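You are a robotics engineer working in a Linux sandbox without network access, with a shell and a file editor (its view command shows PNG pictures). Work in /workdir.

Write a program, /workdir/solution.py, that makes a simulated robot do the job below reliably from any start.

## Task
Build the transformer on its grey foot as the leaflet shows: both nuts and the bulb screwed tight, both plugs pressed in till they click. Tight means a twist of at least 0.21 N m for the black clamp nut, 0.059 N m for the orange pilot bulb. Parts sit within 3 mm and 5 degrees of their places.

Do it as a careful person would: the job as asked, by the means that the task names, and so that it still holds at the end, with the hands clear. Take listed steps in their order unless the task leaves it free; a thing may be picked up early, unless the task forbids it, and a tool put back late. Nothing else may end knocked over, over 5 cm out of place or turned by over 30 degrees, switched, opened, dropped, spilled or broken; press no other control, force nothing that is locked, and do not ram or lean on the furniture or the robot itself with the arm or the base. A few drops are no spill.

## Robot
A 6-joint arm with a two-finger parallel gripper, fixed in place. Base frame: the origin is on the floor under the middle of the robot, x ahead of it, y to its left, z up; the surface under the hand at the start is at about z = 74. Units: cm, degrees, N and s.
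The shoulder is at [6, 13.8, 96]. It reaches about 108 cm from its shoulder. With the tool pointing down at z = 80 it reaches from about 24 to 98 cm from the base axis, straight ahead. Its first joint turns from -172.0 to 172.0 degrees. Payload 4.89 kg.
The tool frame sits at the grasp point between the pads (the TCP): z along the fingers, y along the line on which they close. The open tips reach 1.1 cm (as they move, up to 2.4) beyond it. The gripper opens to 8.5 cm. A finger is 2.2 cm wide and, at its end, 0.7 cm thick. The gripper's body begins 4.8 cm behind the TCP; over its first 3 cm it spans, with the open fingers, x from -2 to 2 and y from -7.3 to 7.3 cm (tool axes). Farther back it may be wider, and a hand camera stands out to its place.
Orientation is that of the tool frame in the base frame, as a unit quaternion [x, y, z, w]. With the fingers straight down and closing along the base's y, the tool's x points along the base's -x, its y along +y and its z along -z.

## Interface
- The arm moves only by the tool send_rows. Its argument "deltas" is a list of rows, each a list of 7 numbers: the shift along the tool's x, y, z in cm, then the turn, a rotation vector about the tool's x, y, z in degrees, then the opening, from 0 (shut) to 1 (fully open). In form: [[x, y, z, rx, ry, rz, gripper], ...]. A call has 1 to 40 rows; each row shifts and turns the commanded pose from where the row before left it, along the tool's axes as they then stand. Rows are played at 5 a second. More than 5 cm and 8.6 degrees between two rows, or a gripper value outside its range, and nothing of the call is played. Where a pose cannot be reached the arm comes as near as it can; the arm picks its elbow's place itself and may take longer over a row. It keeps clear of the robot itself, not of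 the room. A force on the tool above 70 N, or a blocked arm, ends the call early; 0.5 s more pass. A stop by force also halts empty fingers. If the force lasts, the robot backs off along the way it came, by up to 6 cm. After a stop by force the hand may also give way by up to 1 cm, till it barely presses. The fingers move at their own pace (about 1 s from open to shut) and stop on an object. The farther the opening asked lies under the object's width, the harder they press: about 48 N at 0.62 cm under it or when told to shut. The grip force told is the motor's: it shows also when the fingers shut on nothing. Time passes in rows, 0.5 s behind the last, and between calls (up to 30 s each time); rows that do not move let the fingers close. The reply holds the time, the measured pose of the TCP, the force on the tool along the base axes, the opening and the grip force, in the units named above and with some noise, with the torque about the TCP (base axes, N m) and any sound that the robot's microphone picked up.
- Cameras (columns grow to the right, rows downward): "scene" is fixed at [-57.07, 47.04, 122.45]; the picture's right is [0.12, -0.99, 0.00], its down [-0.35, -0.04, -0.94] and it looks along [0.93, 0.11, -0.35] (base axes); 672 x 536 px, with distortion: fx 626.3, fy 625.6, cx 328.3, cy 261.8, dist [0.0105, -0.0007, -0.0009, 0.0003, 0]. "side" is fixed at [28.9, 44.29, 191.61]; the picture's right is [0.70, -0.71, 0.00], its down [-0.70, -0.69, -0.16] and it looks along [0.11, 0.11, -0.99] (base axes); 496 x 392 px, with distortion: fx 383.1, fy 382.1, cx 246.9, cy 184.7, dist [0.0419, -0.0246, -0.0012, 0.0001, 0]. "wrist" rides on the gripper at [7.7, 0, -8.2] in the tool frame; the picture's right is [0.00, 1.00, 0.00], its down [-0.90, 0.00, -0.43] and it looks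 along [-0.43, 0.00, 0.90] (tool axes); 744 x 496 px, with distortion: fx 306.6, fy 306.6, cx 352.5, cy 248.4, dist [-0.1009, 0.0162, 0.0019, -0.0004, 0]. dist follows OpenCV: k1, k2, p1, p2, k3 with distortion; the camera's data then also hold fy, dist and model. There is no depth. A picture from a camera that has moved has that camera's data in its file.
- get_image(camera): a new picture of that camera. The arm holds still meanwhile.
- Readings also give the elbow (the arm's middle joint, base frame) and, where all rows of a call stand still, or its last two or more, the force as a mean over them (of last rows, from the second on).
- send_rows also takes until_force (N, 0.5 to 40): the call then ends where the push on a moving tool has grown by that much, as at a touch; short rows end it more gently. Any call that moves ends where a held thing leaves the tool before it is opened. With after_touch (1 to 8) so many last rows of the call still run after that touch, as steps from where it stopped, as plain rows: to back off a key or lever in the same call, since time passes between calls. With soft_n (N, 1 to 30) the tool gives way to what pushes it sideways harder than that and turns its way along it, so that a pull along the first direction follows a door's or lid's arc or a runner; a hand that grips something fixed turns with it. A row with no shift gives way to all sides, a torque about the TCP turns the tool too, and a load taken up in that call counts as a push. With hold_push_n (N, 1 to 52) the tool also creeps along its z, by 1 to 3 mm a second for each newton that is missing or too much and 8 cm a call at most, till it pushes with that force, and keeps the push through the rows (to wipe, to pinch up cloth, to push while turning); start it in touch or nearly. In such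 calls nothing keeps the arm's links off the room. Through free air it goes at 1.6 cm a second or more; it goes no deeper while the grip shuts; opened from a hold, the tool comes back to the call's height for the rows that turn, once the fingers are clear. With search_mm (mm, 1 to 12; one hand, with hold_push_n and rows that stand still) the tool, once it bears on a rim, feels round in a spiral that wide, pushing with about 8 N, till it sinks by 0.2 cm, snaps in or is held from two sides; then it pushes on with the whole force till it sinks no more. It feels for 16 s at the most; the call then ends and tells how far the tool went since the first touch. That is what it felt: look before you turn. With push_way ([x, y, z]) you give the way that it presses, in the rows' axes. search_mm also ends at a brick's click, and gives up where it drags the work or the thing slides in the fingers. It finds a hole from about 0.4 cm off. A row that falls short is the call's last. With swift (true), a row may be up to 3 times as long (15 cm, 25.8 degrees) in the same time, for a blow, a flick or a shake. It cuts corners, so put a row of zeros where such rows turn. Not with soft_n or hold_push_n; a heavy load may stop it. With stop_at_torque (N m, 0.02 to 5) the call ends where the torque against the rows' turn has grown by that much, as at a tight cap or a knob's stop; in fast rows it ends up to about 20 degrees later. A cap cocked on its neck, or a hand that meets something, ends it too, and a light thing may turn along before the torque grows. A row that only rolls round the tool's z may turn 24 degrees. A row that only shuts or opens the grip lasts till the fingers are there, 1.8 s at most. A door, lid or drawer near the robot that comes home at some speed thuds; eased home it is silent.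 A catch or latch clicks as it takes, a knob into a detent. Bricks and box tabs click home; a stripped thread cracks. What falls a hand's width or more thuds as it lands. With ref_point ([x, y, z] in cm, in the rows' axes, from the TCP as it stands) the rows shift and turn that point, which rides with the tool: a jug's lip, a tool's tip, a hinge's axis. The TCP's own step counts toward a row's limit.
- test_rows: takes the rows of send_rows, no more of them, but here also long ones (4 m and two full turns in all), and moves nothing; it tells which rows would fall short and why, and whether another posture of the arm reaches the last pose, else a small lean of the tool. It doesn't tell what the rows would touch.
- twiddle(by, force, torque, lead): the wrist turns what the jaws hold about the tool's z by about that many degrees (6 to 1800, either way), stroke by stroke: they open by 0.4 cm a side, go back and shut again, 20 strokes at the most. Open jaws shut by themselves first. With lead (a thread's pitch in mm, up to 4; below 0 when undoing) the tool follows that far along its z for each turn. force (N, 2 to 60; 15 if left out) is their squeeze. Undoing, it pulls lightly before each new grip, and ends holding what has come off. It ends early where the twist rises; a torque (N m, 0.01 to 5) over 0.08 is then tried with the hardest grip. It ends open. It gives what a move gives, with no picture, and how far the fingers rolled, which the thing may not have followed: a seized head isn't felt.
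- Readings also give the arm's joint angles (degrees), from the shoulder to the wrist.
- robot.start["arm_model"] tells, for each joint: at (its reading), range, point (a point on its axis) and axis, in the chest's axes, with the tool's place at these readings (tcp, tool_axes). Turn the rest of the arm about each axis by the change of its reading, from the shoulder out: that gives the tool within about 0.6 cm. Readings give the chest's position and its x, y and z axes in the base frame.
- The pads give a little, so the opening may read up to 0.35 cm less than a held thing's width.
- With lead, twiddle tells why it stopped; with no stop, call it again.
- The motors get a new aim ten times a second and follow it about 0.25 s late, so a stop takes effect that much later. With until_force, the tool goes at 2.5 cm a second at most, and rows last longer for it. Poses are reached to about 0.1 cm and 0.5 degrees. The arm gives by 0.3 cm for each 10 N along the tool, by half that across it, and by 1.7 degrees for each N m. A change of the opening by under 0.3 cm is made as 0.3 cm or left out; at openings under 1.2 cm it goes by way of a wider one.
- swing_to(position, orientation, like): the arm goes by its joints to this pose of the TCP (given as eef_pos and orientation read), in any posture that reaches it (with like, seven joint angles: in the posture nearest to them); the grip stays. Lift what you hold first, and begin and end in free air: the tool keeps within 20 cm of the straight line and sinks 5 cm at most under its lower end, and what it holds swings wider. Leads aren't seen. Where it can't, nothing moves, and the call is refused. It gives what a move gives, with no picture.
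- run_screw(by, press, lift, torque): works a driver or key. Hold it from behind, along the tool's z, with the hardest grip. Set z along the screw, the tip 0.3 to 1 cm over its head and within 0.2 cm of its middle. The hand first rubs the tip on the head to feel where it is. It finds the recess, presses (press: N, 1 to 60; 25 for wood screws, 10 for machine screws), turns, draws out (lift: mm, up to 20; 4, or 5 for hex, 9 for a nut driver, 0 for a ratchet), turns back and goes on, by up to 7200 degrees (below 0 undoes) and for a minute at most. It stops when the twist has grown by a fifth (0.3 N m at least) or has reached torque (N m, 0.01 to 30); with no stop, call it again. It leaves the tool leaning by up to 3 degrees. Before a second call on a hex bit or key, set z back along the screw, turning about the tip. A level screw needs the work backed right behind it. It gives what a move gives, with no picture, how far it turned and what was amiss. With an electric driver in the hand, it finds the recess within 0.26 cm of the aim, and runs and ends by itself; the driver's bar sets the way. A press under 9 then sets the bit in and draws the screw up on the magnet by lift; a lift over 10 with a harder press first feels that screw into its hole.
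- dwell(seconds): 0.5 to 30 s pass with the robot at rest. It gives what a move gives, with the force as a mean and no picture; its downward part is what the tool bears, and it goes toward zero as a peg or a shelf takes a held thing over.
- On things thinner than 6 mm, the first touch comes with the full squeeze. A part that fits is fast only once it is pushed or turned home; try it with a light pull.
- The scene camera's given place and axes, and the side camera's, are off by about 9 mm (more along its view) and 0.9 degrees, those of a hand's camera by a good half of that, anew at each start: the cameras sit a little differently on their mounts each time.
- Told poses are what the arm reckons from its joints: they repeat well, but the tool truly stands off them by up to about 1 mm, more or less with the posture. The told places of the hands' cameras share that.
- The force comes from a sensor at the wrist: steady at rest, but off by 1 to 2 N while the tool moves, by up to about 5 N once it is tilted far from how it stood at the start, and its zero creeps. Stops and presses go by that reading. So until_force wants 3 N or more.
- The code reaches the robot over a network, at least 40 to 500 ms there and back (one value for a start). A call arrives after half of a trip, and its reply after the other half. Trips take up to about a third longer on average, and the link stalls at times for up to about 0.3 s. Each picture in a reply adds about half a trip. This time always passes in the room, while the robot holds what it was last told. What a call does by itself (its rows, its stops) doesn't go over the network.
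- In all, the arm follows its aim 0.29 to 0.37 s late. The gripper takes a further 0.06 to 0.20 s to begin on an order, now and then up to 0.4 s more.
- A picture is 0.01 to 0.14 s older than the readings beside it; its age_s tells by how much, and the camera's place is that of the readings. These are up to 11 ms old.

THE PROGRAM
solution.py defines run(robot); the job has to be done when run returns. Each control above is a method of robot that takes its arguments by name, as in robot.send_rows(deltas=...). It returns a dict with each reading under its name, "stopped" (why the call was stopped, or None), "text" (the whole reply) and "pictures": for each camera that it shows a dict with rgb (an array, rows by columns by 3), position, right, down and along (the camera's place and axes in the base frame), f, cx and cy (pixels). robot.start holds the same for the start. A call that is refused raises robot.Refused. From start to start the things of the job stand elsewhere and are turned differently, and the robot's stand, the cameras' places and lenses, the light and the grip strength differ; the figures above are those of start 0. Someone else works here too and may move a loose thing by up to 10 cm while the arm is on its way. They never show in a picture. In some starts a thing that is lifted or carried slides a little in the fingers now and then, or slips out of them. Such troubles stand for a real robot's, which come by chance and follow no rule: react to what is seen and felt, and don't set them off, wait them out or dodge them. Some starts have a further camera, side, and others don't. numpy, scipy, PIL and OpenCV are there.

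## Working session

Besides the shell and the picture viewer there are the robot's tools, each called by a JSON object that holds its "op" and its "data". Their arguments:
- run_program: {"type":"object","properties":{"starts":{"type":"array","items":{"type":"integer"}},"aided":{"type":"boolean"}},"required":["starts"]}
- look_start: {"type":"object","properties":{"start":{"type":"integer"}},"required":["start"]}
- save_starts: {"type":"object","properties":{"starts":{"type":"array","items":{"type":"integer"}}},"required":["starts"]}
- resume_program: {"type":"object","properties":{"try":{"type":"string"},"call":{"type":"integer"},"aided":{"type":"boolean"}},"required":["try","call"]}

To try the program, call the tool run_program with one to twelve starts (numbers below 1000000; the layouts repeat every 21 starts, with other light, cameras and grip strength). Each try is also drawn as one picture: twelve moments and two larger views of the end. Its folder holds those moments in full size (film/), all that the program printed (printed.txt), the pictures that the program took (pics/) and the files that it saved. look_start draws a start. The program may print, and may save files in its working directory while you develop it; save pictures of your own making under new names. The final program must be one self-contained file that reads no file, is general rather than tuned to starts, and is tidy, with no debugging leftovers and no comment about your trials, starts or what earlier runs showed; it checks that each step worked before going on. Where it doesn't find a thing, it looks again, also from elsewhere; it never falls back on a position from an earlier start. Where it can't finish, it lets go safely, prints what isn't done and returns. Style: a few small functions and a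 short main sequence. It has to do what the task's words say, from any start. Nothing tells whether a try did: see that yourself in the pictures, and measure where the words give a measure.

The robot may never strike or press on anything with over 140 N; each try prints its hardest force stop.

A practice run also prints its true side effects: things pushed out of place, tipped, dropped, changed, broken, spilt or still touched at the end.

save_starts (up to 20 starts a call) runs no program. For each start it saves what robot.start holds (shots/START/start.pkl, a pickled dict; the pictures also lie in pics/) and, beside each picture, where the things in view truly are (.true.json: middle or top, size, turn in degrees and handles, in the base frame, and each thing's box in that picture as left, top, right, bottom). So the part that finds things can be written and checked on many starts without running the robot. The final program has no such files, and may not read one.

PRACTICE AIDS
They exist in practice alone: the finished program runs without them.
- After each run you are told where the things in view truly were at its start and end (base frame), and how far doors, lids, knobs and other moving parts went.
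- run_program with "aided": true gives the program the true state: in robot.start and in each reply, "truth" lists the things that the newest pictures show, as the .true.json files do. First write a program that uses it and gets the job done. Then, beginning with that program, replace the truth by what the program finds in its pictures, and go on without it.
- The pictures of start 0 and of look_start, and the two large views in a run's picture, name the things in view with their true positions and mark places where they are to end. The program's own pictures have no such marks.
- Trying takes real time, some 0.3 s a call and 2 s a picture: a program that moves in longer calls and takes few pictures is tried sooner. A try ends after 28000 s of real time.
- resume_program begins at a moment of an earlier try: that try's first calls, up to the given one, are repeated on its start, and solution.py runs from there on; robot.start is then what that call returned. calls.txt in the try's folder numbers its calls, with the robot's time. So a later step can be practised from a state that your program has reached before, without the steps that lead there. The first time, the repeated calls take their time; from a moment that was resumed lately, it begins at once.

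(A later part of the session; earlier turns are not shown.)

```bash
cd /workdir && cat src/d_fit.py src/e_arm.py src/f_world.py
```

```text
from c_parts import *

# ---------------------------------------------------------------- pictures, and poses fitted to their edges

MOUNT = shift(7.7, 0, -8.2) @ turn(y=-25.5) @ turn(z=90)


@lru_cache(None)
def hand_body(width):
    return Body(hand_solids(width)[:9])


def sample(image, at, how=cv2.INTER_LINEAR):
    """The image's values at rows of pixel places; 0 outside."""
    return cv2.remap(image, at.astype(np.float32), None, how)


def camera_pose(picture):
    return pose(picture["position"], Rotation.from_matrix(np.array([picture[a] for a in ("right", "down", "along")]).T).as_matrix())


class View:
    """A picture freed of its distortion."""

    def __init__(self, picture, tool, width, fix=np.eye(4)):
        self.pose = camera_pose(picture) @ fix
        self.tool, self.hand = tool, (hand_body(round(width, 1)), tool)
        rows, columns = picture["rgb"].shape[:2]
        self.f, self.centre = picture["f"], np.array([picture["cx"] + 40, picture["cy"] + 20])
        lens = np.array([[self.f, 0, picture["cx"]], [0, picture.get("fy", self.f), picture["cy"]], [0, 0, 1]])
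        ideal = np.array([[self.f, 0, self.centre[0]], [0, self.f, self.centre[1]], [0, 0, 1]])
        x, y = cv2.initUndistortRectifyMap(lens, np.array(picture.get("dist", np.zeros(5)), float), None, ideal,
                                           (columns + 80, rows + 40), cv2.CV_32FC1)
        self.rgb = cv2.remap(np.ascontiguousarray(picture["rgb"]), x, y, cv2.INTER_CUBIC, borderMode=cv2.BORDER_REPLICATE)
        self.valid = np.uint8((x > 2) & (x < columns - 3) & (y > 2) & (y < rows - 3))
        smooth = cv2.GaussianBlur(np.sqrt(self.rgb + np.float32(8)), (0, 0), 0.7)
        self.dx, self.dy = cv2.Sobel(smooth, -1, 1, 0, scale=1 / 8), cv2.Sobel(smooth, -1, 0, 1, scale=1 / 8)

    @property
    def eye(self):
        return self.pose[:3, 3]

    def pixels(self, points):
        seen = (points - self.eye) @ self.pose[:3, :3]
        return seen[..., :2] / np.maximum(seen[..., 2:], 1e-3) * self.f + self.centre

    def paint(self, mask, corners):
        """Clears the mask where a convex solid covers it."""
        depth = (corners - self.eye) @ self.pose[:3, 2] - 1
        near, far = corners[depth <= 0], corners[depth > 0]
        if len(far):
            cuts = far[:, None] + (near - far[:, None]) * (depth[depth > 0, None] / np.subtract.outer(depth[depth > 0], depth[depth <= 0]))[..., None]
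            cv2.fillConvexPoly(mask, cv2.convexHull(np.int32(self.pixels(np.vstack([far, *cuts])))), 0)

    def shows(self, points, blockers=()):
        """Which points lie in the picture with nothing in front of them."""
        shown = sample(self.valid, self.pixels(points)[None], cv2.INTER_NEAREST)[0] > 0
        for (body, T), grown in ((self.hand, 0.12), *((blocker, -0.02) for blocker in blockers)):
            if shown.any():
                shown[shown] = ~body.hides(apply(inv(T), points[shown]), apply(inv(T), self.eye), grown)
        return shown

    def nearest_edges(self, at, normals, reach):
        """How far along each normal an edge lies, in pixels, and how distinct it is."""
        steps = np.arange(-reach - 0.5, reach + 0.6, 0.5)
        line = at[:, None] + steps[:, None] * normals[:, None]
        sideways = normals[:, None, ::-1] * (1, -1)
        slope = sum(sample(self.dx, line + k * sideways) * normals[:, None, :1]
                    + sample(self.dy, line + k * sideways) * normals[:, None, 1:] for k in (-1, 0, 1))
        slope = np.linalg.norm(slope / 3, axis=2)
        before, here, after = slope[:, :-2], slope[:, 1:-1], slope[:, 2:]
        merit = np.where((here >= before) & (here > after), np.sqrt(here) * np.exp(-0.5 * (steps[1:-1] / reach) ** 2), 0)
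        best = np.arange(len(at)), merit.argmax(1)
        offset = steps[1:-1][best[1]] + 0.25 * (before - after)[best] / np.minimum((before - 2 * here + after)[best], -1e-6)
        return np.where(merit[best] > 0, [offset, np.clip((here[best] - 0.06) / 0.2, 0, 1)], 0)


def edge_terms(shape, T, view, reach, blockers):
    """A shape's visible edge points, how their misses change as they move, the misses, and their weights."""
    chosen = shape.outline(apply(inv(T), view.eye))
    chosen = chosen[view.shows(apply(T, shape.edge[chosen]), blockers)] if len(chosen) else chosen
    if not len(chosen):
        return np.zeros((0, 3)), np.zeros((0, 3)), np.zeros(0), np.zeros(0)
    points = apply(T, shape.edge[chosen])
    at = view.pixels(points)
    normals = unit(view.pixels(points + 0.01 * shape.along[chosen] @ T[:3, :3].T) - at)[:, ::-1] * (1, -1)
    slopes = np.stack([dot(view.pixels(points + 0.01 * axis) - at, normals)[:, 0] / 0.01 for axis in np.eye(3)], 1)
    return points, slopes, *view.nearest_edges(at, normals, reach)


def leverage(points, slopes, T):
    """How the misses change as the points shift along and turn about the axes of T."""
    return np.c_[slopes @ T[:3, :3], np.radians(np.cross(points - T[:3, 3], slopes)) @ T[:3, :3]]


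def nudge(x):
    return shift(*x[:3]) @ turn(*x[3:])


def fit(shape, guess, views, spread, blockers=(), reaches=(5, 3, 2, 1.5), axes=np.eye(3), slack=np.full(6, 1e-6)):
    """Draws a pose onto the edges in the views.

    spread tells how far it may stray from the guess along and about the axes, slack how far the camera may
    be off its place. Gives the pose, the share of its edges that were found, and the camera's correction.
    """
    pivot, x = pose(apply(guess, shape.middle), axes), np.zeros(12)
    stiffness = np.r_[spread, slack] ** -2.0
    T, cameras = guess, [view.pose for view in views]
    for reach in reaches:
        terms = [edge_terms(shape, T, view, reach, blockers) for view in views]
        J = np.vstack([np.c_[leverage(points, slopes, pivot), -leverage(points, slopes, view.pose)]
                       for (points, slopes, _, _), view in zip(terms, views)])
        misses, weights = (np.concatenate([term[i] for term in terms]) for i in (2, 3))
        step = np.zeros(12)
        for _ in range(6):
            trust = weights / (1 + ((misses - J @ step) / (0.25 * reach + 0.1)) ** 2)
            step = np.linalg.solve(J.T * trust @ J + np.diag(stiffness), J.T @ (trust * misses) - stiffness * x)
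        x += step
        T = pivot @ nudge(x[:6]) @ inv(pivot) @ guess
        for view, camera in zip(views, cameras):
            view.pose = camera @ nudge(x[6:])
    return T, (weights * (np.abs(misses - J @ step) < 1)).sum() / (len(weights) + 5), nudge(x[6:])


def best_fit(shape, guesses, views, spread, blockers, axes=np.eye(3), reaches=(6, 4, 3, 2, 1.5)):
    """The pose that fits best, and its share of edges; among about equal ones, that nearest to the first guess."""
    middle = shift(*shape.middle)
    fits = [fit(shape, T, views, spread, blockers, reaches, axes)[:2] for T in guesses]
    return max(fits, key=lambda found: found[1] - np.dot(gap(found[0] @ middle, guesses[0] @ middle), (0.25, 0.012)) / shape.radius)


def around(T, step):
    """A pose and its eight neighbours in the ground plane."""
    return [T @ shift(x, y) for x in (0, -step, step) for y in (0, -step, step)]
from d_fit import *

# ---------------------------------------------------------------- the arm

SHOULDER = np.array([6.0, 0.0, 96.0])
UPPER_ARM, FOREARM, WRIST = 42.5, 39.2, (13.35, 10.0, 24.2)
LOWEST, HIGHEST = np.array([[-100, -90, 1, -60, 15, -168], [118, 105, 156, 265, 165, 168]])
BALLS = np.array([7.5] * 2 + [4.8] * 19)
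OPEN, BENT = 8.52, 11.0      # the full opening, and the least bend that plans leave in the elbow


def upright_plane(q1):
    """Directions along and across the plane in which the arm works."""
    c, s, o = np.cos(q1), np.sin(q1), np.zeros_like(q1)
    return np.concatenate([c, s, o], -1), np.concatenate([-s, c, o], -1)


def joints_for(tools):
    """Joint angles for tool poses; the elbow reads 0 where the arm is too short."""
    x, z, wrist = tools[..., :3, 0], tools[..., :3, 2], tools[..., :3, 3] - WRIST[2] * tools[..., :3, 2] - SHOULDER
    east, north = wrist[..., :1], wrist[..., 1:2]
    q1 = np.arctan2(north, east) - np.arcsin(np.minimum(WRIST[0] / np.hypot(east, north), 1))
    ahead, across = upright_plane(q1)
    link = unit(np.cross(z, across))
    far, high = (dot(wrist - WRIST[1] * link, axis) for axis in (ahead, UP))
    q3 = np.arccos(np.clip((far ** 2 + high ** 2 - UPPER_ARM ** 2 - FOREARM ** 2) / (2 * UPPER_ARM * FOREARM), -1, 1))
    q2 = np.arctan2(far, high) - np.arctan2(FOREARM * np.sin(q3), UPPER_ARM + FOREARM * np.cos(q3))
    q4 = q2 + q3 + np.arctan2(dot(link, UP), dot(link, ahead))
    q6 = np.arctan2(dot(x, np.cross(link, z)), -dot(x, link))
    return np.degrees(np.concatenate([q1, q2, q3, q4, np.arccos(np.clip(dot(z, across), -1, 1)), q6], -1))


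def posture(joints):
    """Tool poses for rows of joint angles, and the middles of balls that cover the arm."""
    q1, q2, q3, q4, q5, q6 = np.radians(joints).T[..., None]
    ahead, across = upright_plane(q1)
    elbow = SHOULDER + UPPER_ARM * (np.sin(q2) * ahead + np.cos(q2) * UP)
    end = elbow + FOREARM * (np.sin(q2 + q3) * ahead + np.cos(q2 + q3) * UP)
    link = np.cos(q4 - q2 - q3) * ahead + np.sin(q4 - q2 - q3) * UP
    wrist = end + WRIST[0] * across + WRIST[1] * link
    z = np.cos(q5) * across + np.sin(q5) * np.cross(across, link)
    x = np.sin(q6) * np.cross(link, z) - np.cos(q6) * link
    tools = np.tile(np.eye(4), (len(x), 1, 1))
    tools[:, :3] = np.stack([x, np.cross(z, x), z, wrist + WRIST[2] * z], -1)
    balls = [elbow + 13 * across, elbow, *(elbow + (end - elbow) * share for share in np.linspace(0.1, 1, 10)),
             *(end + step * across for step in (-2, 3, 7, 11)), *(wrist - step * link for step in (11, 7, 3, -1)), wrist - 2 * z]
    return tools, np.stack(balls, 1)


def allowed(joints):
    """Within the joints' ranges and clear of the robot's own mast."""
    return ((joints > LOWEST) & (joints < HIGHEST)).all(-1) & (joints[..., 1] > -5 - 0.27 * (102 - joints[..., 0]))


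def sweep(a, b):
    """Joint angles in small steps from a to b."""
    return np.linspace(a, b, 2 + int(np.max(np.abs(b - a) / (2, 2, 3, 4, 4, 8))))


class Arm:
    def __init__(self, robot):
        self.robot, self.reading, self.opening = robot, robot.start, OPEN
        self.error, self.mounts = np.eye(4), []

    @property
    def told(self):
        return pose(self.reading["eef_pos"], Rotation.from_quat(self.reading["orientation"]).as_matrix())

    @property
    def pose(self):
        return self.told @ self.error

    def picture(self):
        """A picture of the hand's camera. From here on the tool's pose is reckoned so that it agrees with the camera's."""
        picture = self.robot.get_image(camera="wrist")["pictures"]["wrist"]
        self.mounts.append(inv(self.told) @ camera_pose(picture))
        self.error = self.mounts[-1] @ inv(np.mean(self.mounts[:20], axis=0))
        return picture

    @property
    def width(self):
        return self.reading["gripper_width"]

    def grips(self):
        return self.width > 1 and self.reading["grip_force"] > 5

    def call(self, control, **arguments):
        self.reading = getattr(self.robot, control)(**arguments)
        return self.reading

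    def rows(self, start, poses, pace=1.0):
        """Rows through the poses; at pace 1 they are as long as the robot takes them."""
        poses = [start, *poses]
        lengths = [np.max(np.divide(gap(a, b), (4.6 * pace, 8 * pace))) + 1e-6 for a, b in zip(poses, poses[1:])]
        marks = np.cumsum([0, *lengths])
        places = np.interp(np.linspace(0, marks[-1], int(marks[-1]) + 2), marks, range(len(poses)))
        path = [blend(poses[int(p)], poses[min(int(p) + 1, len(poses) - 1)], p % 1) for p in places]
        return [[*(inv(a) @ b)[:3, 3], *turn_between(a, b)] for a, b in zip(path, path[1:])]

    def play(self, rows, **options):
        """Sends rows; tells whether all of them ran."""
        for i in range(0, len(rows), 40):
            deltas = [[*map(float, row), float(np.clip(self.opening / OPEN, 0, 1))] for row in rows[i:i + 40]]
            reading = self.call("send_rows", deltas=deltas, **options)
            if reading["stopped"] or any(key.startswith("out of reach") for key in reading):
                return False
        return True

    def move(self, *poses, pace=1.0, rest=1, **options):
        return self.play(self.rows(self.pose, poses, pace) + [[0] * 6] * rest, **options)

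    def go(self, *poses, **options):
        if not self.move(*poses, **options):
            raise Trouble(f"the arm stopped on its way: {self.reading['stopped'] or 'out of reach'}")

    def set_fingers(self, opening):
        self.opening = opening
        self.play([[0] * 6] * 2)
from e_arm import *

# ---------------------------------------------------------------- free space and plans

WALLS = [block((-150, 150), (12, 30), (0, 120)), block((64.5, 90), (-120, 30), (0, 120)),
         block((-150, 150), (-25.5, 30), (63.5, 120)), block((-150, 150), (9, 30), (50, 120))]
PROP = np.array([(x, y, z) for x in (-21, 21) for y, z in ((-9.65, 0), (4.4, 26.5), (9.7, 0))])
ROOM = Body([*WALLS, PROP])                             # walls, cupboard and leaflet, in the leaflet's axes
TIGHT_ROOM = Body([*WALLS, PROP * (0.91, 1, 1)])        # the same where the leaflet's edge may be brushed
APPROACH, MOST_LEAN = 5.0, 68


@lru_cache(None)
def hand_points(width):
    """Points on the hand at this opening, each with the room it needs."""
    points = []
    for i, corners in enumerate(hand_solids(width)):
        hull, (step, room) = ConvexHull(corners), ((0.8, 0.12), (1.3, 0.35), (1.9, 0.8))[(i > 1) + (i > 7)]
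        points += [(*p, room) for p, _ in Shape.hull_skin(hull, step)] + [(*p, room) for p in corners[hull.vertices]]
        if i < 2:
            points += [(*e[0], room) for e in Shape.hull_edges(hull, 0.5)]
    return np.array(points)


def load_points(thing, grasp):
    """Points on a held thing, in the tool's axes, each with the room it needs."""
    points = apply(inv(grasp), np.vstack([thing.shape.corners[::4], thing.shape.edge[::6]]))
    return np.c_[points, np.full(len(points), 0.2)]


def lowest(tools, points):
    return (tools[:, 2, :3] @ points[:, :3].T - points[:, 3]).min(1) + tools[:, 2, 3]


def room_at(places, needs, obstacles):
    spare = np.minimum(places[..., 2] - BENCH - needs, 2)
    needs = np.broadcast_to(needs, spare.shape)
    for body, T in obstacles:
        local = apply(inv(T), places)
        near = (np.abs(local - body.middle) < body.half + 2 + needs[..., None]).all(-1)
        if near.any():
            spare[near] = np.minimum(spare[near], body.distance(local[near]) - needs[near])
    return spare.min(-1)


def room_for(tools, points, obstacles):
    """The room to spare, up to 2 cm, for the arm and the points that ride with the tool; below 0 out of reach."""
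    joints = joints_for(tools)
    spare = np.full(len(tools), -1.0)
    able = allowed(joints)
    if able.any():
        places = points[:, :3] @ tools[able, :3, :3].transpose(0, 2, 1) + tools[able, None, :3, 3]
        spare[able] = np.min([room_at(places, points[:, 3], obstacles), room_at(posture(joints[able])[1], BALLS, obstacles),
                              np.maximum((joints[able, 2] - BENT) / 4, -0.5)], axis=0)
    return spare


def route(start, goal, points, obstacles, floor):
    """Poses of a short free way that keeps above the floor except at its ends; None if there is none."""
    ends = joints_for(np.array([start, goal]))
    steps = [*itertools.product((3, 6, 10, 15, 21), (0,), (0,)), *itertools.product((8, 16), (14,), (-50, 0, 50))]
    above = [moved(T, UP * rise - heading(bearing(T[:3, 3]) + way) * pull) for T in (start, goal) for rise, pull, way in steps]
    upright = [(q1, q2, q3, q2 + q3, 90, q6) for q1, *_, q6 in ends for q2, q3 in ((-2, 108), (-4, 122), (12, 104))]
    stops = np.vstack([joints_for(np.array(above)), upright])
    stops = np.vstack([ends, stops[room_for(posture(stops)[0], points, obstacles) > 0.5]])
    places = posture(stops)[0][:, :3, 3]
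    costs = (np.abs(stops[:, None] - stops) / (4, 5, 8, 8, 8, 8)).max(-1) + np.linalg.norm(places[:, None] - places, axis=2) / 5 + 1
    at_ends = np.clip(room_for(np.array([start, goal]), points, obstacles), -0.9, 0.6)

    @lru_cache(None)
    def leg(i, j):
        tools = posture(sweep(stops[i], stops[j]))[0][1:]
        away = tools[:, None, :3, 3] - places[:2]
        needed = np.minimum((at_ends - 0.05 + 0.2 * np.linalg.norm(away, axis=2)).min(1), 1.5)
        low = (lowest(tools, points) < floor) & (np.linalg.norm(away[..., :2], axis=2).min(1) > 5)
        return None if low.any() or (room_for(tools, points, obstacles) < needed).any() else tools

    while True:
        before, way = dijkstra(costs, indices=0, return_predecessors=True)[1], [1]
        if before[1] < 0:
            return None
        while way[0]:
            way.insert(0, before[way[0]])
        blocked = next((pair for pair in zip(way, way[1:]) if leg(*pair) is None), None)
        if blocked is None:
            return [T for pair in zip(way, way[1:]) for T in leg(*pair)][:-1] + [goal]
        costs[blocked] = 0


@dataclass(eq=False)
class Grasp:
    pose: np.ndarray        # of the tool, in the thing's axes
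    width: float
    opening: float
    cost: float


@lru_cache(None)
def grasps(thing, scant):
    """Ways to hold a thing: from any side of a grip, deep or shallow, the fingers opened wide or barely.

    The scant ones are many more and take it by as little as an edge.
    """
    bites = [(1.1, 0, 0), (0.7, 0, 0.1), (0.4, 0, 0.5), (0, 0, 1.5), (-0.3, 0, 3)]
    bites += [(bite, side * (1.1 - bite), cost) for bite, cost in ((0.55, 0.7), (0.35, 1.4)) for side in (1, -1)]
    angles, twists, spares = np.arange(0, 360, 7.5), (0,), ((1.6, 0), (0.7, 1))
    if scant:
        bites = [(bite, aside, 0) for bite in (0.6, 0, -0.3, -0.6) for aside in (-1, -0.5, 0, 0.5, 1)]
        angles, twists, spares = np.arange(0, 360, 3.75), (0, -7.5, 7.5), ((0.6, 0),)
    pad, found = np.array(list(itertools.product(np.linspace(-1, 1, 7), (0,), np.linspace(-2.1, -0.1, 7)))), []
    for (rank, (point, closing, width)), twist, angle, side in itertools.product(enumerate(thing.grips), twists, angles, (1, -1)):
        along = X if closing[2] else UP
        grip = pose(point) @ turn(z=twist) @ pose(axes=np.c_[np.cross(side * closing, along), side * closing, along]) @ turn(y=angle)
        for (bite, aside, cost), (spare, risk) in itertools.product(bites, spares):
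            tool, points = grip @ shift(aside, 0, bite - 1.1 - 0.94 * finger_drop(width)), hand_points(width + spare)
            touch = min(np.sum(thing.shape.distance(apply(grip, pad + (aside, y, bite))) < 0) for y in (width / 2 - 0.2, 0.2 - width / 2))
            if touch >= 3 and (thing.shape.distance(apply(tool, points[:, :3])) > points[:, 3]).all():
                found.append(Grasp(tool, width, width + spare, cost + risk + (abs(point[0]) + rank + abs(twist)) / 10 + scant * 12 / touch))
    return found


def holds(grasp, places, lean):
    """(cost, index) of the places at which the arm reaches a thing by this grasp within the lean, cheapest first."""
    tools = places @ grasp.pose
    leans = slant(-tools[:, :3, 2])
    if leans.min() > lean:
        return []
    joints = joints_for(tools)
    able = (leans <= lean) & allowed(joints) & (joints[:, 2] > BENT) & (lowest(tools, hand_points(grasp.width)) > BENCH)
    costs = (leans / 45) ** 2 + (joints[:, 5] / 250) ** 2 + (slant(tools[:, :3, 1]) - 90) ** 2 / 400 + 14 / joints[:, 2].clip(1)
    return sorted((costs[i], i) for i in np.flatnonzero(able))


def hidden(point, tool, obstacles):
    """Whether something stands between the hand's camera and a point."""
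    return any(body.hides(apply(inv(T), [point]), apply(inv(T), (tool @ MOUNT)[:3, 3]))[0] for body, T in obstacles)


def plans(thing, starts, goals, lean, obstacles, scant=False):
    """Ways to take a thing from one of the starts to one of the goals, best first: (grasp, start, goal)."""
    places = np.array([T @ twin for T in (*starts, *goals) for twin in thing.twins])
    count = len(thing.twins) * len(starts)

    def drawback(grasp, i):
        tool, middle, lift = places[i] @ grasp.pose, apply(places[i], thing.shape.middle), UP * (2.5 + thing.entry * (i >= count))
        nearing = np.array([tool @ shift(z=-back) for back in (0, 2, APPROACH)])
        for tools, width in ((nearing, grasp.opening), (np.array([tool, moved(tool, lift)]), grasp.width)):
            if room_for(tools, hand_points(width), obstacles).min() < 0:
                return np.inf
        if i < count:
            return 0.5 * hidden(middle, nearing[-1], obstacles)
        return 1.5 * hidden(middle + lift - 2 * UP, moved(tool, lift - 2 * UP), obstacles)

    queue, rated = [], set()
    for grasp in grasps(thing, scant) if goals else ():
        picks = holds(grasp, places[:count], MOST_LEAN)
        puts = picks and [(2 * cost, count + i) for cost, i in holds(grasp, places[count:], lean)]
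        if puts:
            own = grasp.cost + thing.failures * CHANCE.random()
            heapq.heappush(queue, (own + picks[0][0] + puts[0][0], id(grasp), own, grasp, picks, puts))
    while queue:
        *_, own, grasp, picks, puts = heapq.heappop(queue)
        options = next((options for options in (puts, picks) if (grasp, options[0][1]) not in rated), None)
        if options:
            cost, i = options.pop(0)
            rated.add((grasp, i))
            bisect.insort(options, (cost + drawback(grasp, i), i))
        else:
            yield grasp, places[picks.pop(0)[1]], places[puts[0][1]]
        if picks and picks[0][0] + puts[0][0] < np.inf:
            heapq.heappush(queue, (own + picks[0][0] + puts[0][0], id(grasp), own, grasp, picks, puts))


def detours(thing, spot, goals, obstacles):
    """Ways to put a thing down on the spot so that it can go to a goal from there."""
    for up in thing.rests:
        places = [resting(thing, up, spot, yaw) for yaw in range(0, 360, 30)]
        onward = {start.tobytes(): start for _, start, _ in itertools.islice(plans(thing, places, goals, thing.lean, obstacles), 40)}
        yield from itertools.islice(plans(thing, [thing.pose], [*onward.values()], MOST_LEAN, obstacles), 4)


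def fetches(thing, spot, obstacles):
    """Ways to bring a thing to the spot at all, lying as it best can."""
    for (scant, room), up in itertools.product(((False, ROOM), (True, ROOM), (True, TIGHT_ROOM)), thing.rests):
        places = [resting(thing, up, spot, yaw) for yaw in range(0, 360, 30)]
        yield from itertools.islice(plans(thing, [thing.pose], places, MOST_LEAN, [(room, obstacles[0][1]), *obstacles[1:]], scant), 4)


def resting(thing, up, spot, yaw):
    """The pose of a thing that lies on a spot with this direction of it up."""
    T = turn(z=yaw) @ pose(axes=Rotation.align_vectors([UP], [up])[0].as_matrix())
    middle, lowest = apply(T, thing.shape.middle), apply(T, thing.shape.corners)[:, 2].min()
    return moved(T, spot - np.r_[middle[:2], lowest])


def settled(thing):
    """A thing's pose, laid flat where it differs from that by less than pictures can tell."""
    ups = np.array([(thing.pose @ twin)[:3, :3] @ up for twin in thing.twins for up in thing.rests])
    up, middle = ups[slant(ups).argmin()], shift(*apply(thing.pose, thing.shape.middle))
    if np.radians(slant(up)) * thing.shape.radius > 0.2 or thing.name == "bulb":
        return thing.pose
    return middle @ turn(*np.degrees(np.cross(up, UP))) @ inv(middle) @ thing.pose


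def free_spot(obstacles, leaflet, near):
    """A bare place on the bench within easy reach."""
    spots = np.array([apply(leaflet, (x, y, 0)) for x in range(-44, 45, 2) for y in range(-52, -20, 2)])
    corners = [apply(T, body.skin)[:, :2] for body, T in obstacles[1:]]
    room = np.minimum(cKDTree(np.vstack(corners)).query(spots[:, :2])[0], 13)
    reach = np.linalg.norm(spots[:, :2] - SHOULDER[:2], axis=1)
    return spots[np.argmax(room - np.abs(reach - 56) / 5 - np.linalg.norm(spots - near, axis=1) / 25)]


def viewpoints(point, distance, here, earlier):
    """Tool poses from which the hand's camera sees a point; near ones with a fresh line of sight come first."""
    outward, sight = bearing(point - SHOULDER), np.array([-np.sin(np.radians(20)), 0, np.cos(np.radians(20))])
    leans = [(0, 0), (0, -20), *itertools.product((-45, 0, 45), (20, 40))]
    tools = np.array([pose(point) @ turn(z=outward + way) @ turn(y=180 - lean) @ turn(z=roll) @ pose(-MOUNT[:3, 3] - distance * sight)
                      for way, lean in leans for roll in range(0, 360, 30)])
    lines = unit((tools @ MOUNT)[:, :3, 3] - point)
    costs = np.abs(joints_for(tools) - joints_for(here)).max(1) / 100 + (slant(lines) / 45) ** 2 + slant(-tools[:, :3, 2]) / 60
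    for view in earlier:
        costs += 4 * np.clip(1 - np.linalg.norm(lines - unit(view.eye - point), axis=1) / 0.6, 0, 1)
    return tools[np.argsort(costs)]
```

```bash
cd /workdir && cat src/g_find.py src/h_cell.py
```

```text
from f_world import *

# ---------------------------------------------------------------- finding things in pictures

# Brightness, warmth and purple tint, all as logarithms against the bench: (middle, spread).
COLOURS = {"bench": ((-0.05, 0, 0), (0.27, 0.045, 0.016)), "wood": ((-0.1, 0.57, -0.04), (0.3, 0.09, 0.022)),
           "wall": ((0.3, 0.08, 0.025), (0.25, 0.04, 0.015)), "paper": ((0.4, 0.11, -0.003), (0.3, 0.06, 0.02)),
           "grey": ((-0.6, -0.09, -0.02), (0.35, 0.05, 0.022)), "iron": ((-0.3, 0.02, 0.022), (0.4, 0.08, 0.015)),
           "black": ((-1.2, 0.04, 0.01), (0.35, 0.1, 0.035)), "white": ((0.35, 0.09, 0.003), (0.3, 0.05, 0.016)),
           "steel": ((0.1, 0.06, 0.016), (0.3, 0.06, 0.015)), "brass": ((-0.15, 1.0, -0.23), (0.4, 0.25, 0.08)),
           "blue": ((-0.55, -0.85, 0.1), (0.4, 0.22, 0.06)), "red": ((-0.85, 1.05, 0.45), (0.35, 0.2, 0.09)),
           "copper": ((-0.75, 1.2, 0.03), (0.35, 0.25, 0.06)), "yellow": ((0, 1.45, -0.47), (0.4, 0.25, 0.11)),
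           "orange": ((-0.1, 1.3, -0.08), (0.3, 0.25, 0.09))}
SIDES = np.array([heading(137.508 * i) * np.sqrt(1 - z * z) + z * UP for i, z in enumerate(np.linspace(-0.99, 0.99, 110))])


def plane(T, xs, ys):
    """A grid of points in the ground plane of a pose."""
    return apply(T, np.stack(np.meshgrid(xs, ys, 0, indexing="ij"), -1)[:, :, 0])


def density(tones, colour):
    middle, spread = np.float32(COLOURS[colour])
    return (1 + (((tones - middle) / spread) ** 2).sum(-1) / 6) ** -4 / spread.prod()


class Clues:
    """The colours and edges in a view, less what the hand and the known things cover."""

    def __init__(self, view, ground, known):
        self.view, self.open = view, view.valid.copy()
        for body, T in (view.hand, *known):
            for hull in body.hulls:
                view.paint(self.open, apply(T, hull.points[hull.vertices]))
        self.open = cv2.erode(self.open, np.ones((5, 5)))
        at = view.pixels(ground)[None]
        logs = np.log(sample(view.rgb, at)[sample(self.open, at, cv2.INTER_NEAREST) > 0] + 8.0).reshape(-1, 3)
        self.mix = np.float32([[0, 1, 0.5], [1, 0, -1], [0, -1, 0.5]])
        tones = np.vstack([logs @ self.mix, [(4.8, -0.07, -0.01)] * 5])
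        self.bench = np.float32([np.median(tones[:, 0]), *np.median(tones[np.abs(tones[:, 1] + 0.07) < 0.2, 1:], axis=0)])

    def maps(self, colours, box):
        """Within a box of the picture: the edges as doubled angles, and the likeness (-1 to 1) to each colour."""
        view, shown = self.view, np.float32(self.open[box][..., None])
        tones = np.log(cv2.GaussianBlur(view.rgb[box] + np.float32(8), (0, 0), 0.9)) @ self.mix - self.bench
        usual = ("bench", "wood", "wall") if "paper" in colours else ("bench", "wood")
        ground = sum(density(tones, c) for c in usual if c not in colours) + 0.6
        likeness = np.stack([2 / (1 + ground / density(tones, c)) - 1 for c in colours], -1)
        dx, dy = view.dx[box], view.dy[box]
        edges = np.stack([(dx * dx - dy * dy).sum(2), (2 * dx * dy).sum(2)], -1)
        return edges / (np.linalg.norm(edges, axis=2, keepdims=True) + 0.05) * shown, likeness * shown


@lru_cache(None)
def aspects(shape, count=48):
    """For each side of a shape: even samples of the edges and of the skin that show, and how much there is of each."""
    def even(chosen, weights):
        return chosen[np.searchsorted(np.cumsum(weights), (np.arange(count) + 0.5) / count * weights.sum())], weights.sum()

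    rows = []
    for side in SIDES:
        eye = shape.middle + side * (25 + shape.radius)
        edge, skin = shape.outline(eye), shape.face(eye)
        skin = skin if len(skin) else np.arange(1)
        rows.append((*even(edge, np.linalg.norm(np.cross(shape.along[edge], side), axis=1)),
                     *even(skin, np.maximum(shape.normal[skin] @ side, 0.01))))
    edge, length, skin, area = map(np.array, zip(*rows))
    return edge, length / length.mean(), skin, area / area.mean()


class Judge:
    """Rates many poses of a shape at once, all near one spot."""

    def __init__(self, shape, clues, spot, reach):
        self.shape, self.pivot, self.patches = shape, shape.skin.mean(0), []
        colours, self.channel = np.unique(shape.colour, return_inverse=True)
        around = spot + (shape.radius + reach) * SIDES
        shown = {c: sample(c.open, c.view.pixels(spot + shape.radius * 0.6 * SIDES)[None]).mean() for c in clues}
        clues = sorted((c for c in clues if shown[c] > 0.3), key=lambda c: np.linalg.norm(c.view.eye - spot) / shown[c])[:5]
        self.witnesses = sum(shown[c] for c in clues) + 0.2
        for clue in clues:
            at = np.clip(clue.view.pixels(around), 0, clue.open.shape[::-1]).astype(int)
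            corner, end = at.min(0), at.max(0)
            self.patches.append((clue.view, corner, clue.maps(list(colours), np.s_[corner[1]:end[1], corner[0]:end[0]]),
                                 clue.view.f / np.linalg.norm(clue.view.eye - spot)))

    def focus(self, blur):
        """Blurs the maps by so many cm."""
        self.blurred = []
        for view, corner, maps, scale in self.patches:
            width = max(blur * scale, 0.8)
            step = max(width / 1.5, 1)
            small = (cv2.resize(m, None, fx=1 / step, fy=1 / step, interpolation=cv2.INTER_AREA) for m in maps)
            edges, likeness = (cv2.GaussianBlur(m, (0, 0), width / step) for m in small)
            self.blurred.append((view, corner, step, edges * np.float32(np.hypot(1, width / 1.5) ** 0.8), likeness))

    def rate(self, places, axes):
        """The pivot stands at the places, turned to the axes."""
        shape, (edge, length, skin, area), total = self.shape, aspects(self.shape), 0
        for view, corner, step, edges, likeness in self.blurred:
            side = (np.einsum("nij,ni->nj", axes, view.eye - places) @ SIDES.T).argmax(1)
            turned, offset = np.float32(axes.transpose(0, 2, 1) @ view.pose[:3, :3]), np.float32((places - view.eye) @ view.pose[:3, :3])

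            def seen(points):
                points = np.float32(points - self.pivot) @ turned + offset[:, None]
                flat = points[..., :2] / np.maximum(points[..., 2:], 1)
                return flat, (flat * view.f + np.float32(view.centre - corner + 0.5)) / step - 0.5

            flat, at = seen(shape.edge[edge[side]])
            along = np.float32(shape.along)[edge[side]] @ turned
            u, v = (along[..., i] - flat[..., i] * along[..., 2] for i in (0, 1))
            found = sample(edges, at)
            total += length[side] * ((found[..., 0] * (v * v - u * u) - found[..., 1] * 2 * u * v) / (u * u + v * v + 1e-6)).mean(1)
            found = sample(likeness, seen(shape.skin[skin[side]])[1]).reshape(*at.shape[:2], -1)
            total += 0.7 * area[side] * np.take_along_axis(found, self.channel[skin[side]][..., None], 2).mean((1, 2))
        return total / self.witnesses


def improve(judge, places, axes, blurs, loose, brood=24):
    """Lets each pose climb by random steps while the maps come into focus; gives them with their ratings, best first."""
    count, sway = len(places), (1, 1, 0.7 * loose, 0.8 * loose, 0.8 * loose, 1)
    for blur in blurs:
        judge.focus(blur)
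        for _ in range(4):
            steps = CHANCE.normal(size=(count, brood, 6)) * sway * blur * np.linspace(0, 1.2, brood)[:, None]
            steps = (steps * (CHANCE.random(steps.shape) < 0.6)).reshape(-1, 6)
            turns = Rotation.from_rotvec(steps[:, 3:] * 2 / judge.shape.radius).as_matrix()
            places, axes = places.repeat(brood, 0) + steps[:, :3], turns @ axes.repeat(brood, 0)
            low = places[:, 2] + (axes[:, 2] @ (judge.shape.corners[::2] - judge.pivot).T).min(1) - BENCH
            ratings = judge.rate(places, axes) - 0.1 * np.maximum(-low - 0.1, low - 1.9).clip(0) + 0.1 * axes[:, 2, 2].clip(-1, 0)
            best = ratings.reshape(count, brood).argmax(1) + brood * np.arange(count)
            places, axes, ratings = places[best], axes[best], ratings[best]
    order = np.argsort(-ratings)
    return places[order], axes[order], ratings[order]


def search(thing, clues, spot, yaws, thorough, count=2500):
    """The rating and the pose of the best match for a thing near a spot, turned within a range of yaws."""
    shape, loose = thing.shape, bool(thing.grips)
    reach, coarse = 0.5 + 0.4 * shape.radius, 0.12 + 0.09 * shape.radius
    judge = Judge(shape, clues, spot, 2 * reach)
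    if not judge.patches:
        return -1, None
    lying = np.array([resting(thing, up, np.zeros(3), 0) for up in thing.rests[:1] * 2 + thing.rests])
    lying = lying[CHANCE.integers(len(lying), size=count)]
    tilts = CHANCE.normal(size=(count, 3)) * (20, 20, 0) * CHANCE.random((count, 1)) * loose
    axes = (Rotation.from_rotvec(tilts, True) * Rotation.from_rotvec(CHANCE.uniform(*yaws, (count, 1)) * UP, True)).as_matrix() @ lying[:, :3, :3]
    places = spot + CHANCE.normal(size=(count, 3)) * reach / 2
    places[:, 2] = BENCH + 0.9 * CHANCE.random(count) * loose - (axes[:, 2] @ (shape.corners - judge.pivot).T).min(1)
    judge.focus(coarse)
    best = np.argsort(-judge.rate(places, axes))[:30]
    if thing.pose is not None and np.linalg.norm(apply(thing.pose, judge.pivot) - spot) < 2 * reach:
        places[best[-1]], axes[best[-1]] = apply(thing.pose, judge.pivot), thing.pose[:3, :3]
    blurs = np.geomspace(coarse, 0.06 + 0.02 * shape.radius, 4)
    places, axes, ratings = improve(judge, places[best], axes[best], blurs, loose)
    if thorough:
        others = Rotation.create_group("O" if loose else "C4" if np.ptp(yaws) > 180 else "C1").as_matrix()
        places, axes, ratings = improve(judge, np.vstack([places[:6], [places[0]] * len(others)]),
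                                        np.vstack([axes[:6], axes[0] @ others]), blurs[[1, 1, 2, 3, 3]], loose)
    return ratings[0], pose(places[0], axes[0]) @ pose(-judge.pivot)


def likely_spots(thing, clues, grid, count):
    """The places on a grid where most of the views show a thing's colours."""
    shape = thing.shape
    colour = max(set(shape.colour), key=lambda c: np.sum(shape.colour == c) * (c != "copper"))
    places = grid + UP * (0.45 + apply(resting(thing, thing.rests[0], np.zeros(3), 0), shape.skin)[:, 2].mean())
    votes, voters = 0, 0.7
    for clue in clues:
        at, shown = clue.view.pixels(places), clue.open[::2, ::2]
        likeness = clue.maps([colour], np.s_[::2, ::2])[1][..., 0]
        votes, voters = votes + sample(likeness + shown, at / 2), voters + sample(shown, at / 2)
    size = shape.radius / np.linalg.norm(grid[0, 0] - grid[0, 1])
    votes = ndimage.gaussian_filter(votes / voters, size / 4)
    peaks = (votes == ndimage.maximum_filter(votes, int(size) + 2)) & (votes > 0.3 * votes.max())
    return places[peaks][np.argsort(-votes[peaks])[:count]]


def find(thing, clues, grid, blockers, count=4, yaws=(0, 360)):
    """Looks for a thing over a grid of places. Gives how sure it is (about 1 at best) and the pose."""
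    spread = (0.5, 0.5, 0.5, 10, 10, 10) if thing.grips else (2, 2, 0.2, 0.3, 0.3, 5)

    def trial(spot, thorough):
        rating, T = search(thing, clues, spot, yaws, thorough)
        if rating <= 0:
            return 0, None, spot
        T, share, _ = fit(thing.shape, T, [clue.view for clue in clues], spread, blockers, (3, 2, 2, 1.5)[not thorough:])
        return min(rating, 1.5) * share, T, spot

    trials = sorted((trial(spot, False) for spot in likely_spots(thing, clues, grid, count)), key=lambda t: -t[0])
    trials += [trial(spot, True) for merit, _, spot in trials[:2] if merit > 0.6 * trials[0][0]]
    return max(trials, key=lambda t: t[0], default=(0, None))[:2]


def calibrate(foot, clues):
    """Tells from views of the foot how the camera is off its told place. Gives the foot's pose, the edge share and that."""
    shape, views, seen = foot.shape, [clue.view for clue in clues], []
    for clue in clues:
        T = search(foot, [clue], apply(foot.pose, shape.middle), bearing(foot.pose[:3, 0]) + np.array([-10, 10]), True)[1]
        T, share, _ = fit(shape, foot.pose if T is None else T, [clue.view], (1, 1, 1, 2, 2, 3), (), (7, 5, 3, 2))
        seen.append((share ** 2, clue.view.pixels(apply(T, shape.corners[::8]))))

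    def misses(x):
        corners = apply(foot.pose @ shift(*x[6:8]) @ turn(z=x[8]), shape.corners[::8])
        return np.ravel([weight * (view.pixels(apply(view.pose @ inv(view.pose @ nudge(x[:6])), corners)) - at)
                         for view, (weight, at) in zip(views, seen)])

    x = least_squares(lambda x: np.r_[misses(x), x], np.zeros(9), loss="soft_l1").x
    for view in views:
        view.pose = view.pose @ nudge(x[:6])
    T, share, fix = fit(shape, foot.pose @ shift(*x[6:8]) @ turn(z=x[8]), views, (1, 1, 0.08, 0.05, 0.05, 3), (), (4, 3, 2, 1.5, 1.5),
                        slack=(0.5, 0.5, 0.8, 1, 1, 1))
    return T, share, nudge(x[:6]) @ fix


def work_bearing(picture):
    """In which direction from the shoulder the scene camera shows the wooden boards."""
    view = View(picture, np.eye(4), OPEN)
    bearings = np.arange(-100, 140, 2)
    at = view.pixels(np.array([[r * heading(b) + (*SHOULDER[:2], BENCH) for b in bearings] for r in range(36, 100, 2)]))
    red, green, blue = (sample(view.rgb, at) + 1.0).transpose(2, 0, 1)
    wood = (red > 1.35 * blue) & (green > 1.15 * blue) & (sample(view.valid, at) > 0)
    if not wood.any():
        raise Trouble("the boards are not to be seen")
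    return np.percentile(bearings[wood.nonzero()[1]], [3, 97]).mean()
from g_find import *

# ---------------------------------------------------------------- moving and looking

CLEAREST = ["blue coil", "red coil", "plug", "bulb", "saddle", "nut", "bar", "holder", "core", "yoke"]


def raised(thing):
    """Whether a thing is held up by a seat or a stand."""
    return thing.pose is not None and (apply(thing.pose, thing.shape.corners)[:, 2].min() > BENCH + 1.6
                                       or bool(thing.stands) and slant(thing.pose[:3, 2]) < 15)


class Cell:
    """The robot and what it knows of the things around it."""

    def __init__(self, robot):
        self.arm = Arm(robot)
        self.foot, self.parts = make_kit()
        self.leaflet, *self.boards = make_furniture()
        self.fix = np.eye(4)        # how the hand's camera is off its told place
        self.held = None
        self.gripped = self.in_hand = None      # its pose in the tool's axes: when it was gripped, and as last seen

    def things(self, *skip):
        return [t for t in (self.foot, *self.parts, *self.boards) if t.pose is not None and t not in (self.held, *skip)]

    def obstacles(self, *skip):
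        room = [] if self.leaflet.pose is None else [(ROOM, self.leaflet.pose)]
        return room + [(t.shape, t.pose) for t in self.things(*skip)]

    def points(self, opening=None):
        """The points that ride with the tool."""
        hand = hand_points(round(self.arm.width if opening is None else opening, 1))
        return np.vstack([hand, load_points(self.held, inv(self.in_hand))]) if self.held else hand

    def way_to(self, goal, opening=None):
        tallest = max([2 * p.shape.half[2] for p in self.parts if not p.built and p is not self.held], default=0)
        return route(self.arm.pose, goal, self.points(opening), self.obstacles(), BENCH + 1.5 + tallest)

    def travel(self, goal):
        way = self.way_to(goal)
        if way is None:
            raise Trouble("no free way")
        self.arm.go(*way, rest=2)

    def look(self):
        picture = self.arm.picture()
        return View(picture, self.arm.pose, self.arm.width, self.fix)

    def look_at(self, point, distance, earlier=(), target=None):
        """Takes a picture of a point, from another side than the earlier views."""
        point = np.r_[point[:2], max(point[2], BENCH + 0.5)]
        for farther, blockers in (*((farther, self.obstacles(target)) for farther in (0, 7, 16)), (7, ())):
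            tools = viewpoints(point, distance + farther, self.arm.pose, earlier)
            for tool in tools[room_for(tools, self.points(), self.obstacles()) > 1.5][:25]:
                way = not hidden(point + UP, tool, blockers) and self.way_to(tool)
                if way:
                    self.arm.go(*way, rest=2)
                    return self.look()
        raise Trouble("no place to look from")

    def clues(self, views, *skip):
        """What the views show besides the known things."""
        known = [(ROOM, self.leaflet.pose), *((t.shape, t.pose) for t in self.things(*skip, *self.boards))]
        ground = plane(self.leaflet.pose, range(-50, 60, 2), range(-54, 6, 2)).reshape(-1, 3)
        return [Clues(view, ground, known) for view in views], known

    def spot_furniture(self, views, ahead):
        """Places the boards, the leaflet behind them and the foot between them."""
        ground = np.array([apply(ahead, r * heading(b)) for r in range(45, 76, 2) for b in range(-45, 46, 2)])
        known = []

        def spot(thing, grid, least, **options):
            merit, T = find(thing, [Clues(view, ground, known) for view in views], grid, known, **options)
            if merit < least:
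                raise Trouble(f"the {thing.name} is not to be seen")
            known.append((thing.shape, T))
            return pose((*T[:2, 3], BENCH)) @ turn(z=bearing(T[:3, 0]))

        planks = [spot(board, plane(ahead, range(25, 110), range(-70, 70)), 0.25) for board in self.boards]
        left, right = sorted(planks, key=lambda T: -(inv(ahead) @ T)[1, 3])
        yaw = bearing(right[:3, 3] - left[:3, 3])
        between = pose((left[:3, 3] + right[:3, 3]) / 2) @ turn(z=yaw)
        for board, T in zip(self.boards, (left, right)):
            board.pose = T @ turn(z=180 * (T[:3, 0] @ between[:3, 0] < 0))
        self.leaflet.pose = spot(self.leaflet, plane(between, range(-10, 11), range(15, 36)), 0.06, yaws=(yaw - 15, yaw + 15))
        self.foot.pose = spot(self.foot, plane(between, range(-25, 26), range(-25, 20)), 0.2)

    def find_furniture(self):
        """Finds the leaflet, the foot and the boards; the foot also shows how the camera sits on the hand."""
        ahead = pose((*SHOULDER[:2], BENCH)) @ turn(z=work_bearing(self.arm.robot.start["pictures"]["scene"]))
        views = []
        for sides in ((28, 0, -28), (-45, -14, 14, 45)):
            for side in sides:
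                self.travel(ahead @ turn(z=side) @ shift(52, 0, 30) @ turn(y=160))
                views.append(self.look())
            try:
                self.spot_furniture(views, ahead)
                break
            except Trouble:
                if len(views) > 3:
                    raise
        close = []
        for distances in ((30, 30, 30, 22, 22), (36, 26, 26)):
            for distance in distances:
                close.append(self.look_at(self.foot.pose[:3, 3] + 4 * UP, distance, close[-3:], self.foot))
            self.foot.pose, share, fix = calibrate(self.foot, self.clues(close, self.foot)[0])
            self.fix = self.fix @ fix
            for view in views:
                view.pose = view.pose @ fix
            if share > 0.55:
                break
        else:
            raise Trouble("the views of the foot do not agree")
        views += close
        for thing in (self.leaflet, *self.boards):
            thing.pose = best_fit(thing.shape, around(thing.pose, 1.5), views, (2, 2, 0.03, 0.1, 0.1, 3),
                                  self.obstacles(thing)[1:], reaches=(8, 5, 3, 2))[0]
        return views

    def survey(self, views=()):
        """Looks over the whole bench for the loose parts."""
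        views, wanted = list(views), [p for p in self.parts if not p.built and not raised(p)]
        for x, y in ((-15, -45), (-45, -45), (-42, -15), (-15, -15), (15, -15), (42, -15), (45, -45), (15, -45)):
            try:
                views.append(self.look_at(apply(self.leaflet.pose, (x, y, 9)), 27, target=self.foot))
            except Trouble as trouble:
                print(f"No view of one place: {trouble}.")
        grid = plane(self.leaflet.pose, np.arange(-62, 63, 0.7), np.arange(-58, 10, 0.7))
        for thing in wanted:
            thing.pose = None
        for thing in sorted(wanted, key=lambda t: CLEAREST.index(t.name)):
            clues, known = self.clues(views)
            merit, T = find(thing, clues, grid, known)
            thing.pose = T if merit > 0.25 else None

    def close_ups(self, thing, farther=0):
        views = []
        for _ in range(2):
            views.append(self.look_at(apply(thing.pose, thing.shape.middle), 17 + thing.shape.radius + farther, views, thing))
        return views

    def refit(self, thing, views, spread=(0.3, 0.3, 0.3, 5, 5, 5)):
        """Corrects a thing's pose a little; gives the share of its edges that show there."""
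        thing.pose, share, _ = fit(thing.shape, thing.pose, views, spread, self.obstacles(thing)[1:], (4, 3, 2, 1.5))
        return share

    def locate(self, thing):
        """Finds a loose part anew from two sides, close up, and again if it has moved; gives the views."""
        misses = 0
        for _ in range(8):
            if thing.pose is None or misses == 3:
                self.survey()
            if thing.pose is None:
                break
            spot, views = apply(thing.pose, thing.shape.middle), self.close_ups(thing, 9 * (misses == 1))
            if raised(thing) and self.refit(thing, views) > 0.6:
                return views
            clues, known = self.clues(views, thing)
            merit, T = find(thing, clues, plane(pose((*spot[:2], BENCH)), *[np.arange(-16, 16, 0.5)] * 2), known, 2)
            print("locate", thing.name, round(merit, 2), T is not None and apply(T, thing.shape.middle) - spot)
            misses += merit < 0.3
            if merit >= 0.3:
                thing.pose = T
                sunk = apply(T, thing.shape.corners)[:, 2].min() < BENCH - 0.35
                if not sunk and np.linalg.norm(apply(T, thing.shape.middle) - spot) < (0.6 if thing.name == "bulb" else 3):
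                    return views
            elif misses == 1:
                thing.pose = moved(thing.pose, UP * (BENCH + 1.5 - spot[2]))
        raise Trouble(f"the {thing.name} is not to be found")

    def follow(self, base):
        """Checks whether the foot or the board with the stands has been moved, with all that it carries."""
        before, views = base.pose, []
        for _ in range(3):
            views.append(self.look_at(apply(before, base.shape.middle), 30, views, base))
        riders = [p for p in self.parts if raised(p) and (np.abs((inv(before) @ p.pose)[:2, 3]) < base.shape.half[:2]).all()]
        blockers = [(t.shape, t.pose) for t in self.things(base)]
        if fit(base.shape, before, views, np.full(6, 0.02), blockers, (2, 1.5))[1] < 0.45:
            clues, known = self.clues(views, base, *riders)
            grid = plane(pose((*before[:2, 3], BENCH)), *[range(-14, 15)] * 2)
            merit, T = find(base, clues, grid, known, yaws=bearing(before[:3, 0]) + np.array([-50, 50]))
            print("follow", base.name, round(merit, 2), T is not None and np.array(gap(before, T)))
            if merit > 0.15:
                T = fit(base.shape, pose((*T[:2, 3], before[2, 3])) @ turn(z=bearing(T[:3, 0])), views, (1, 1, 0.02, 0.02, 0.02, 3), known)[0]
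                for thing in (base, *riders):
                    thing.pose = T @ inv(before) @ thing.pose
```

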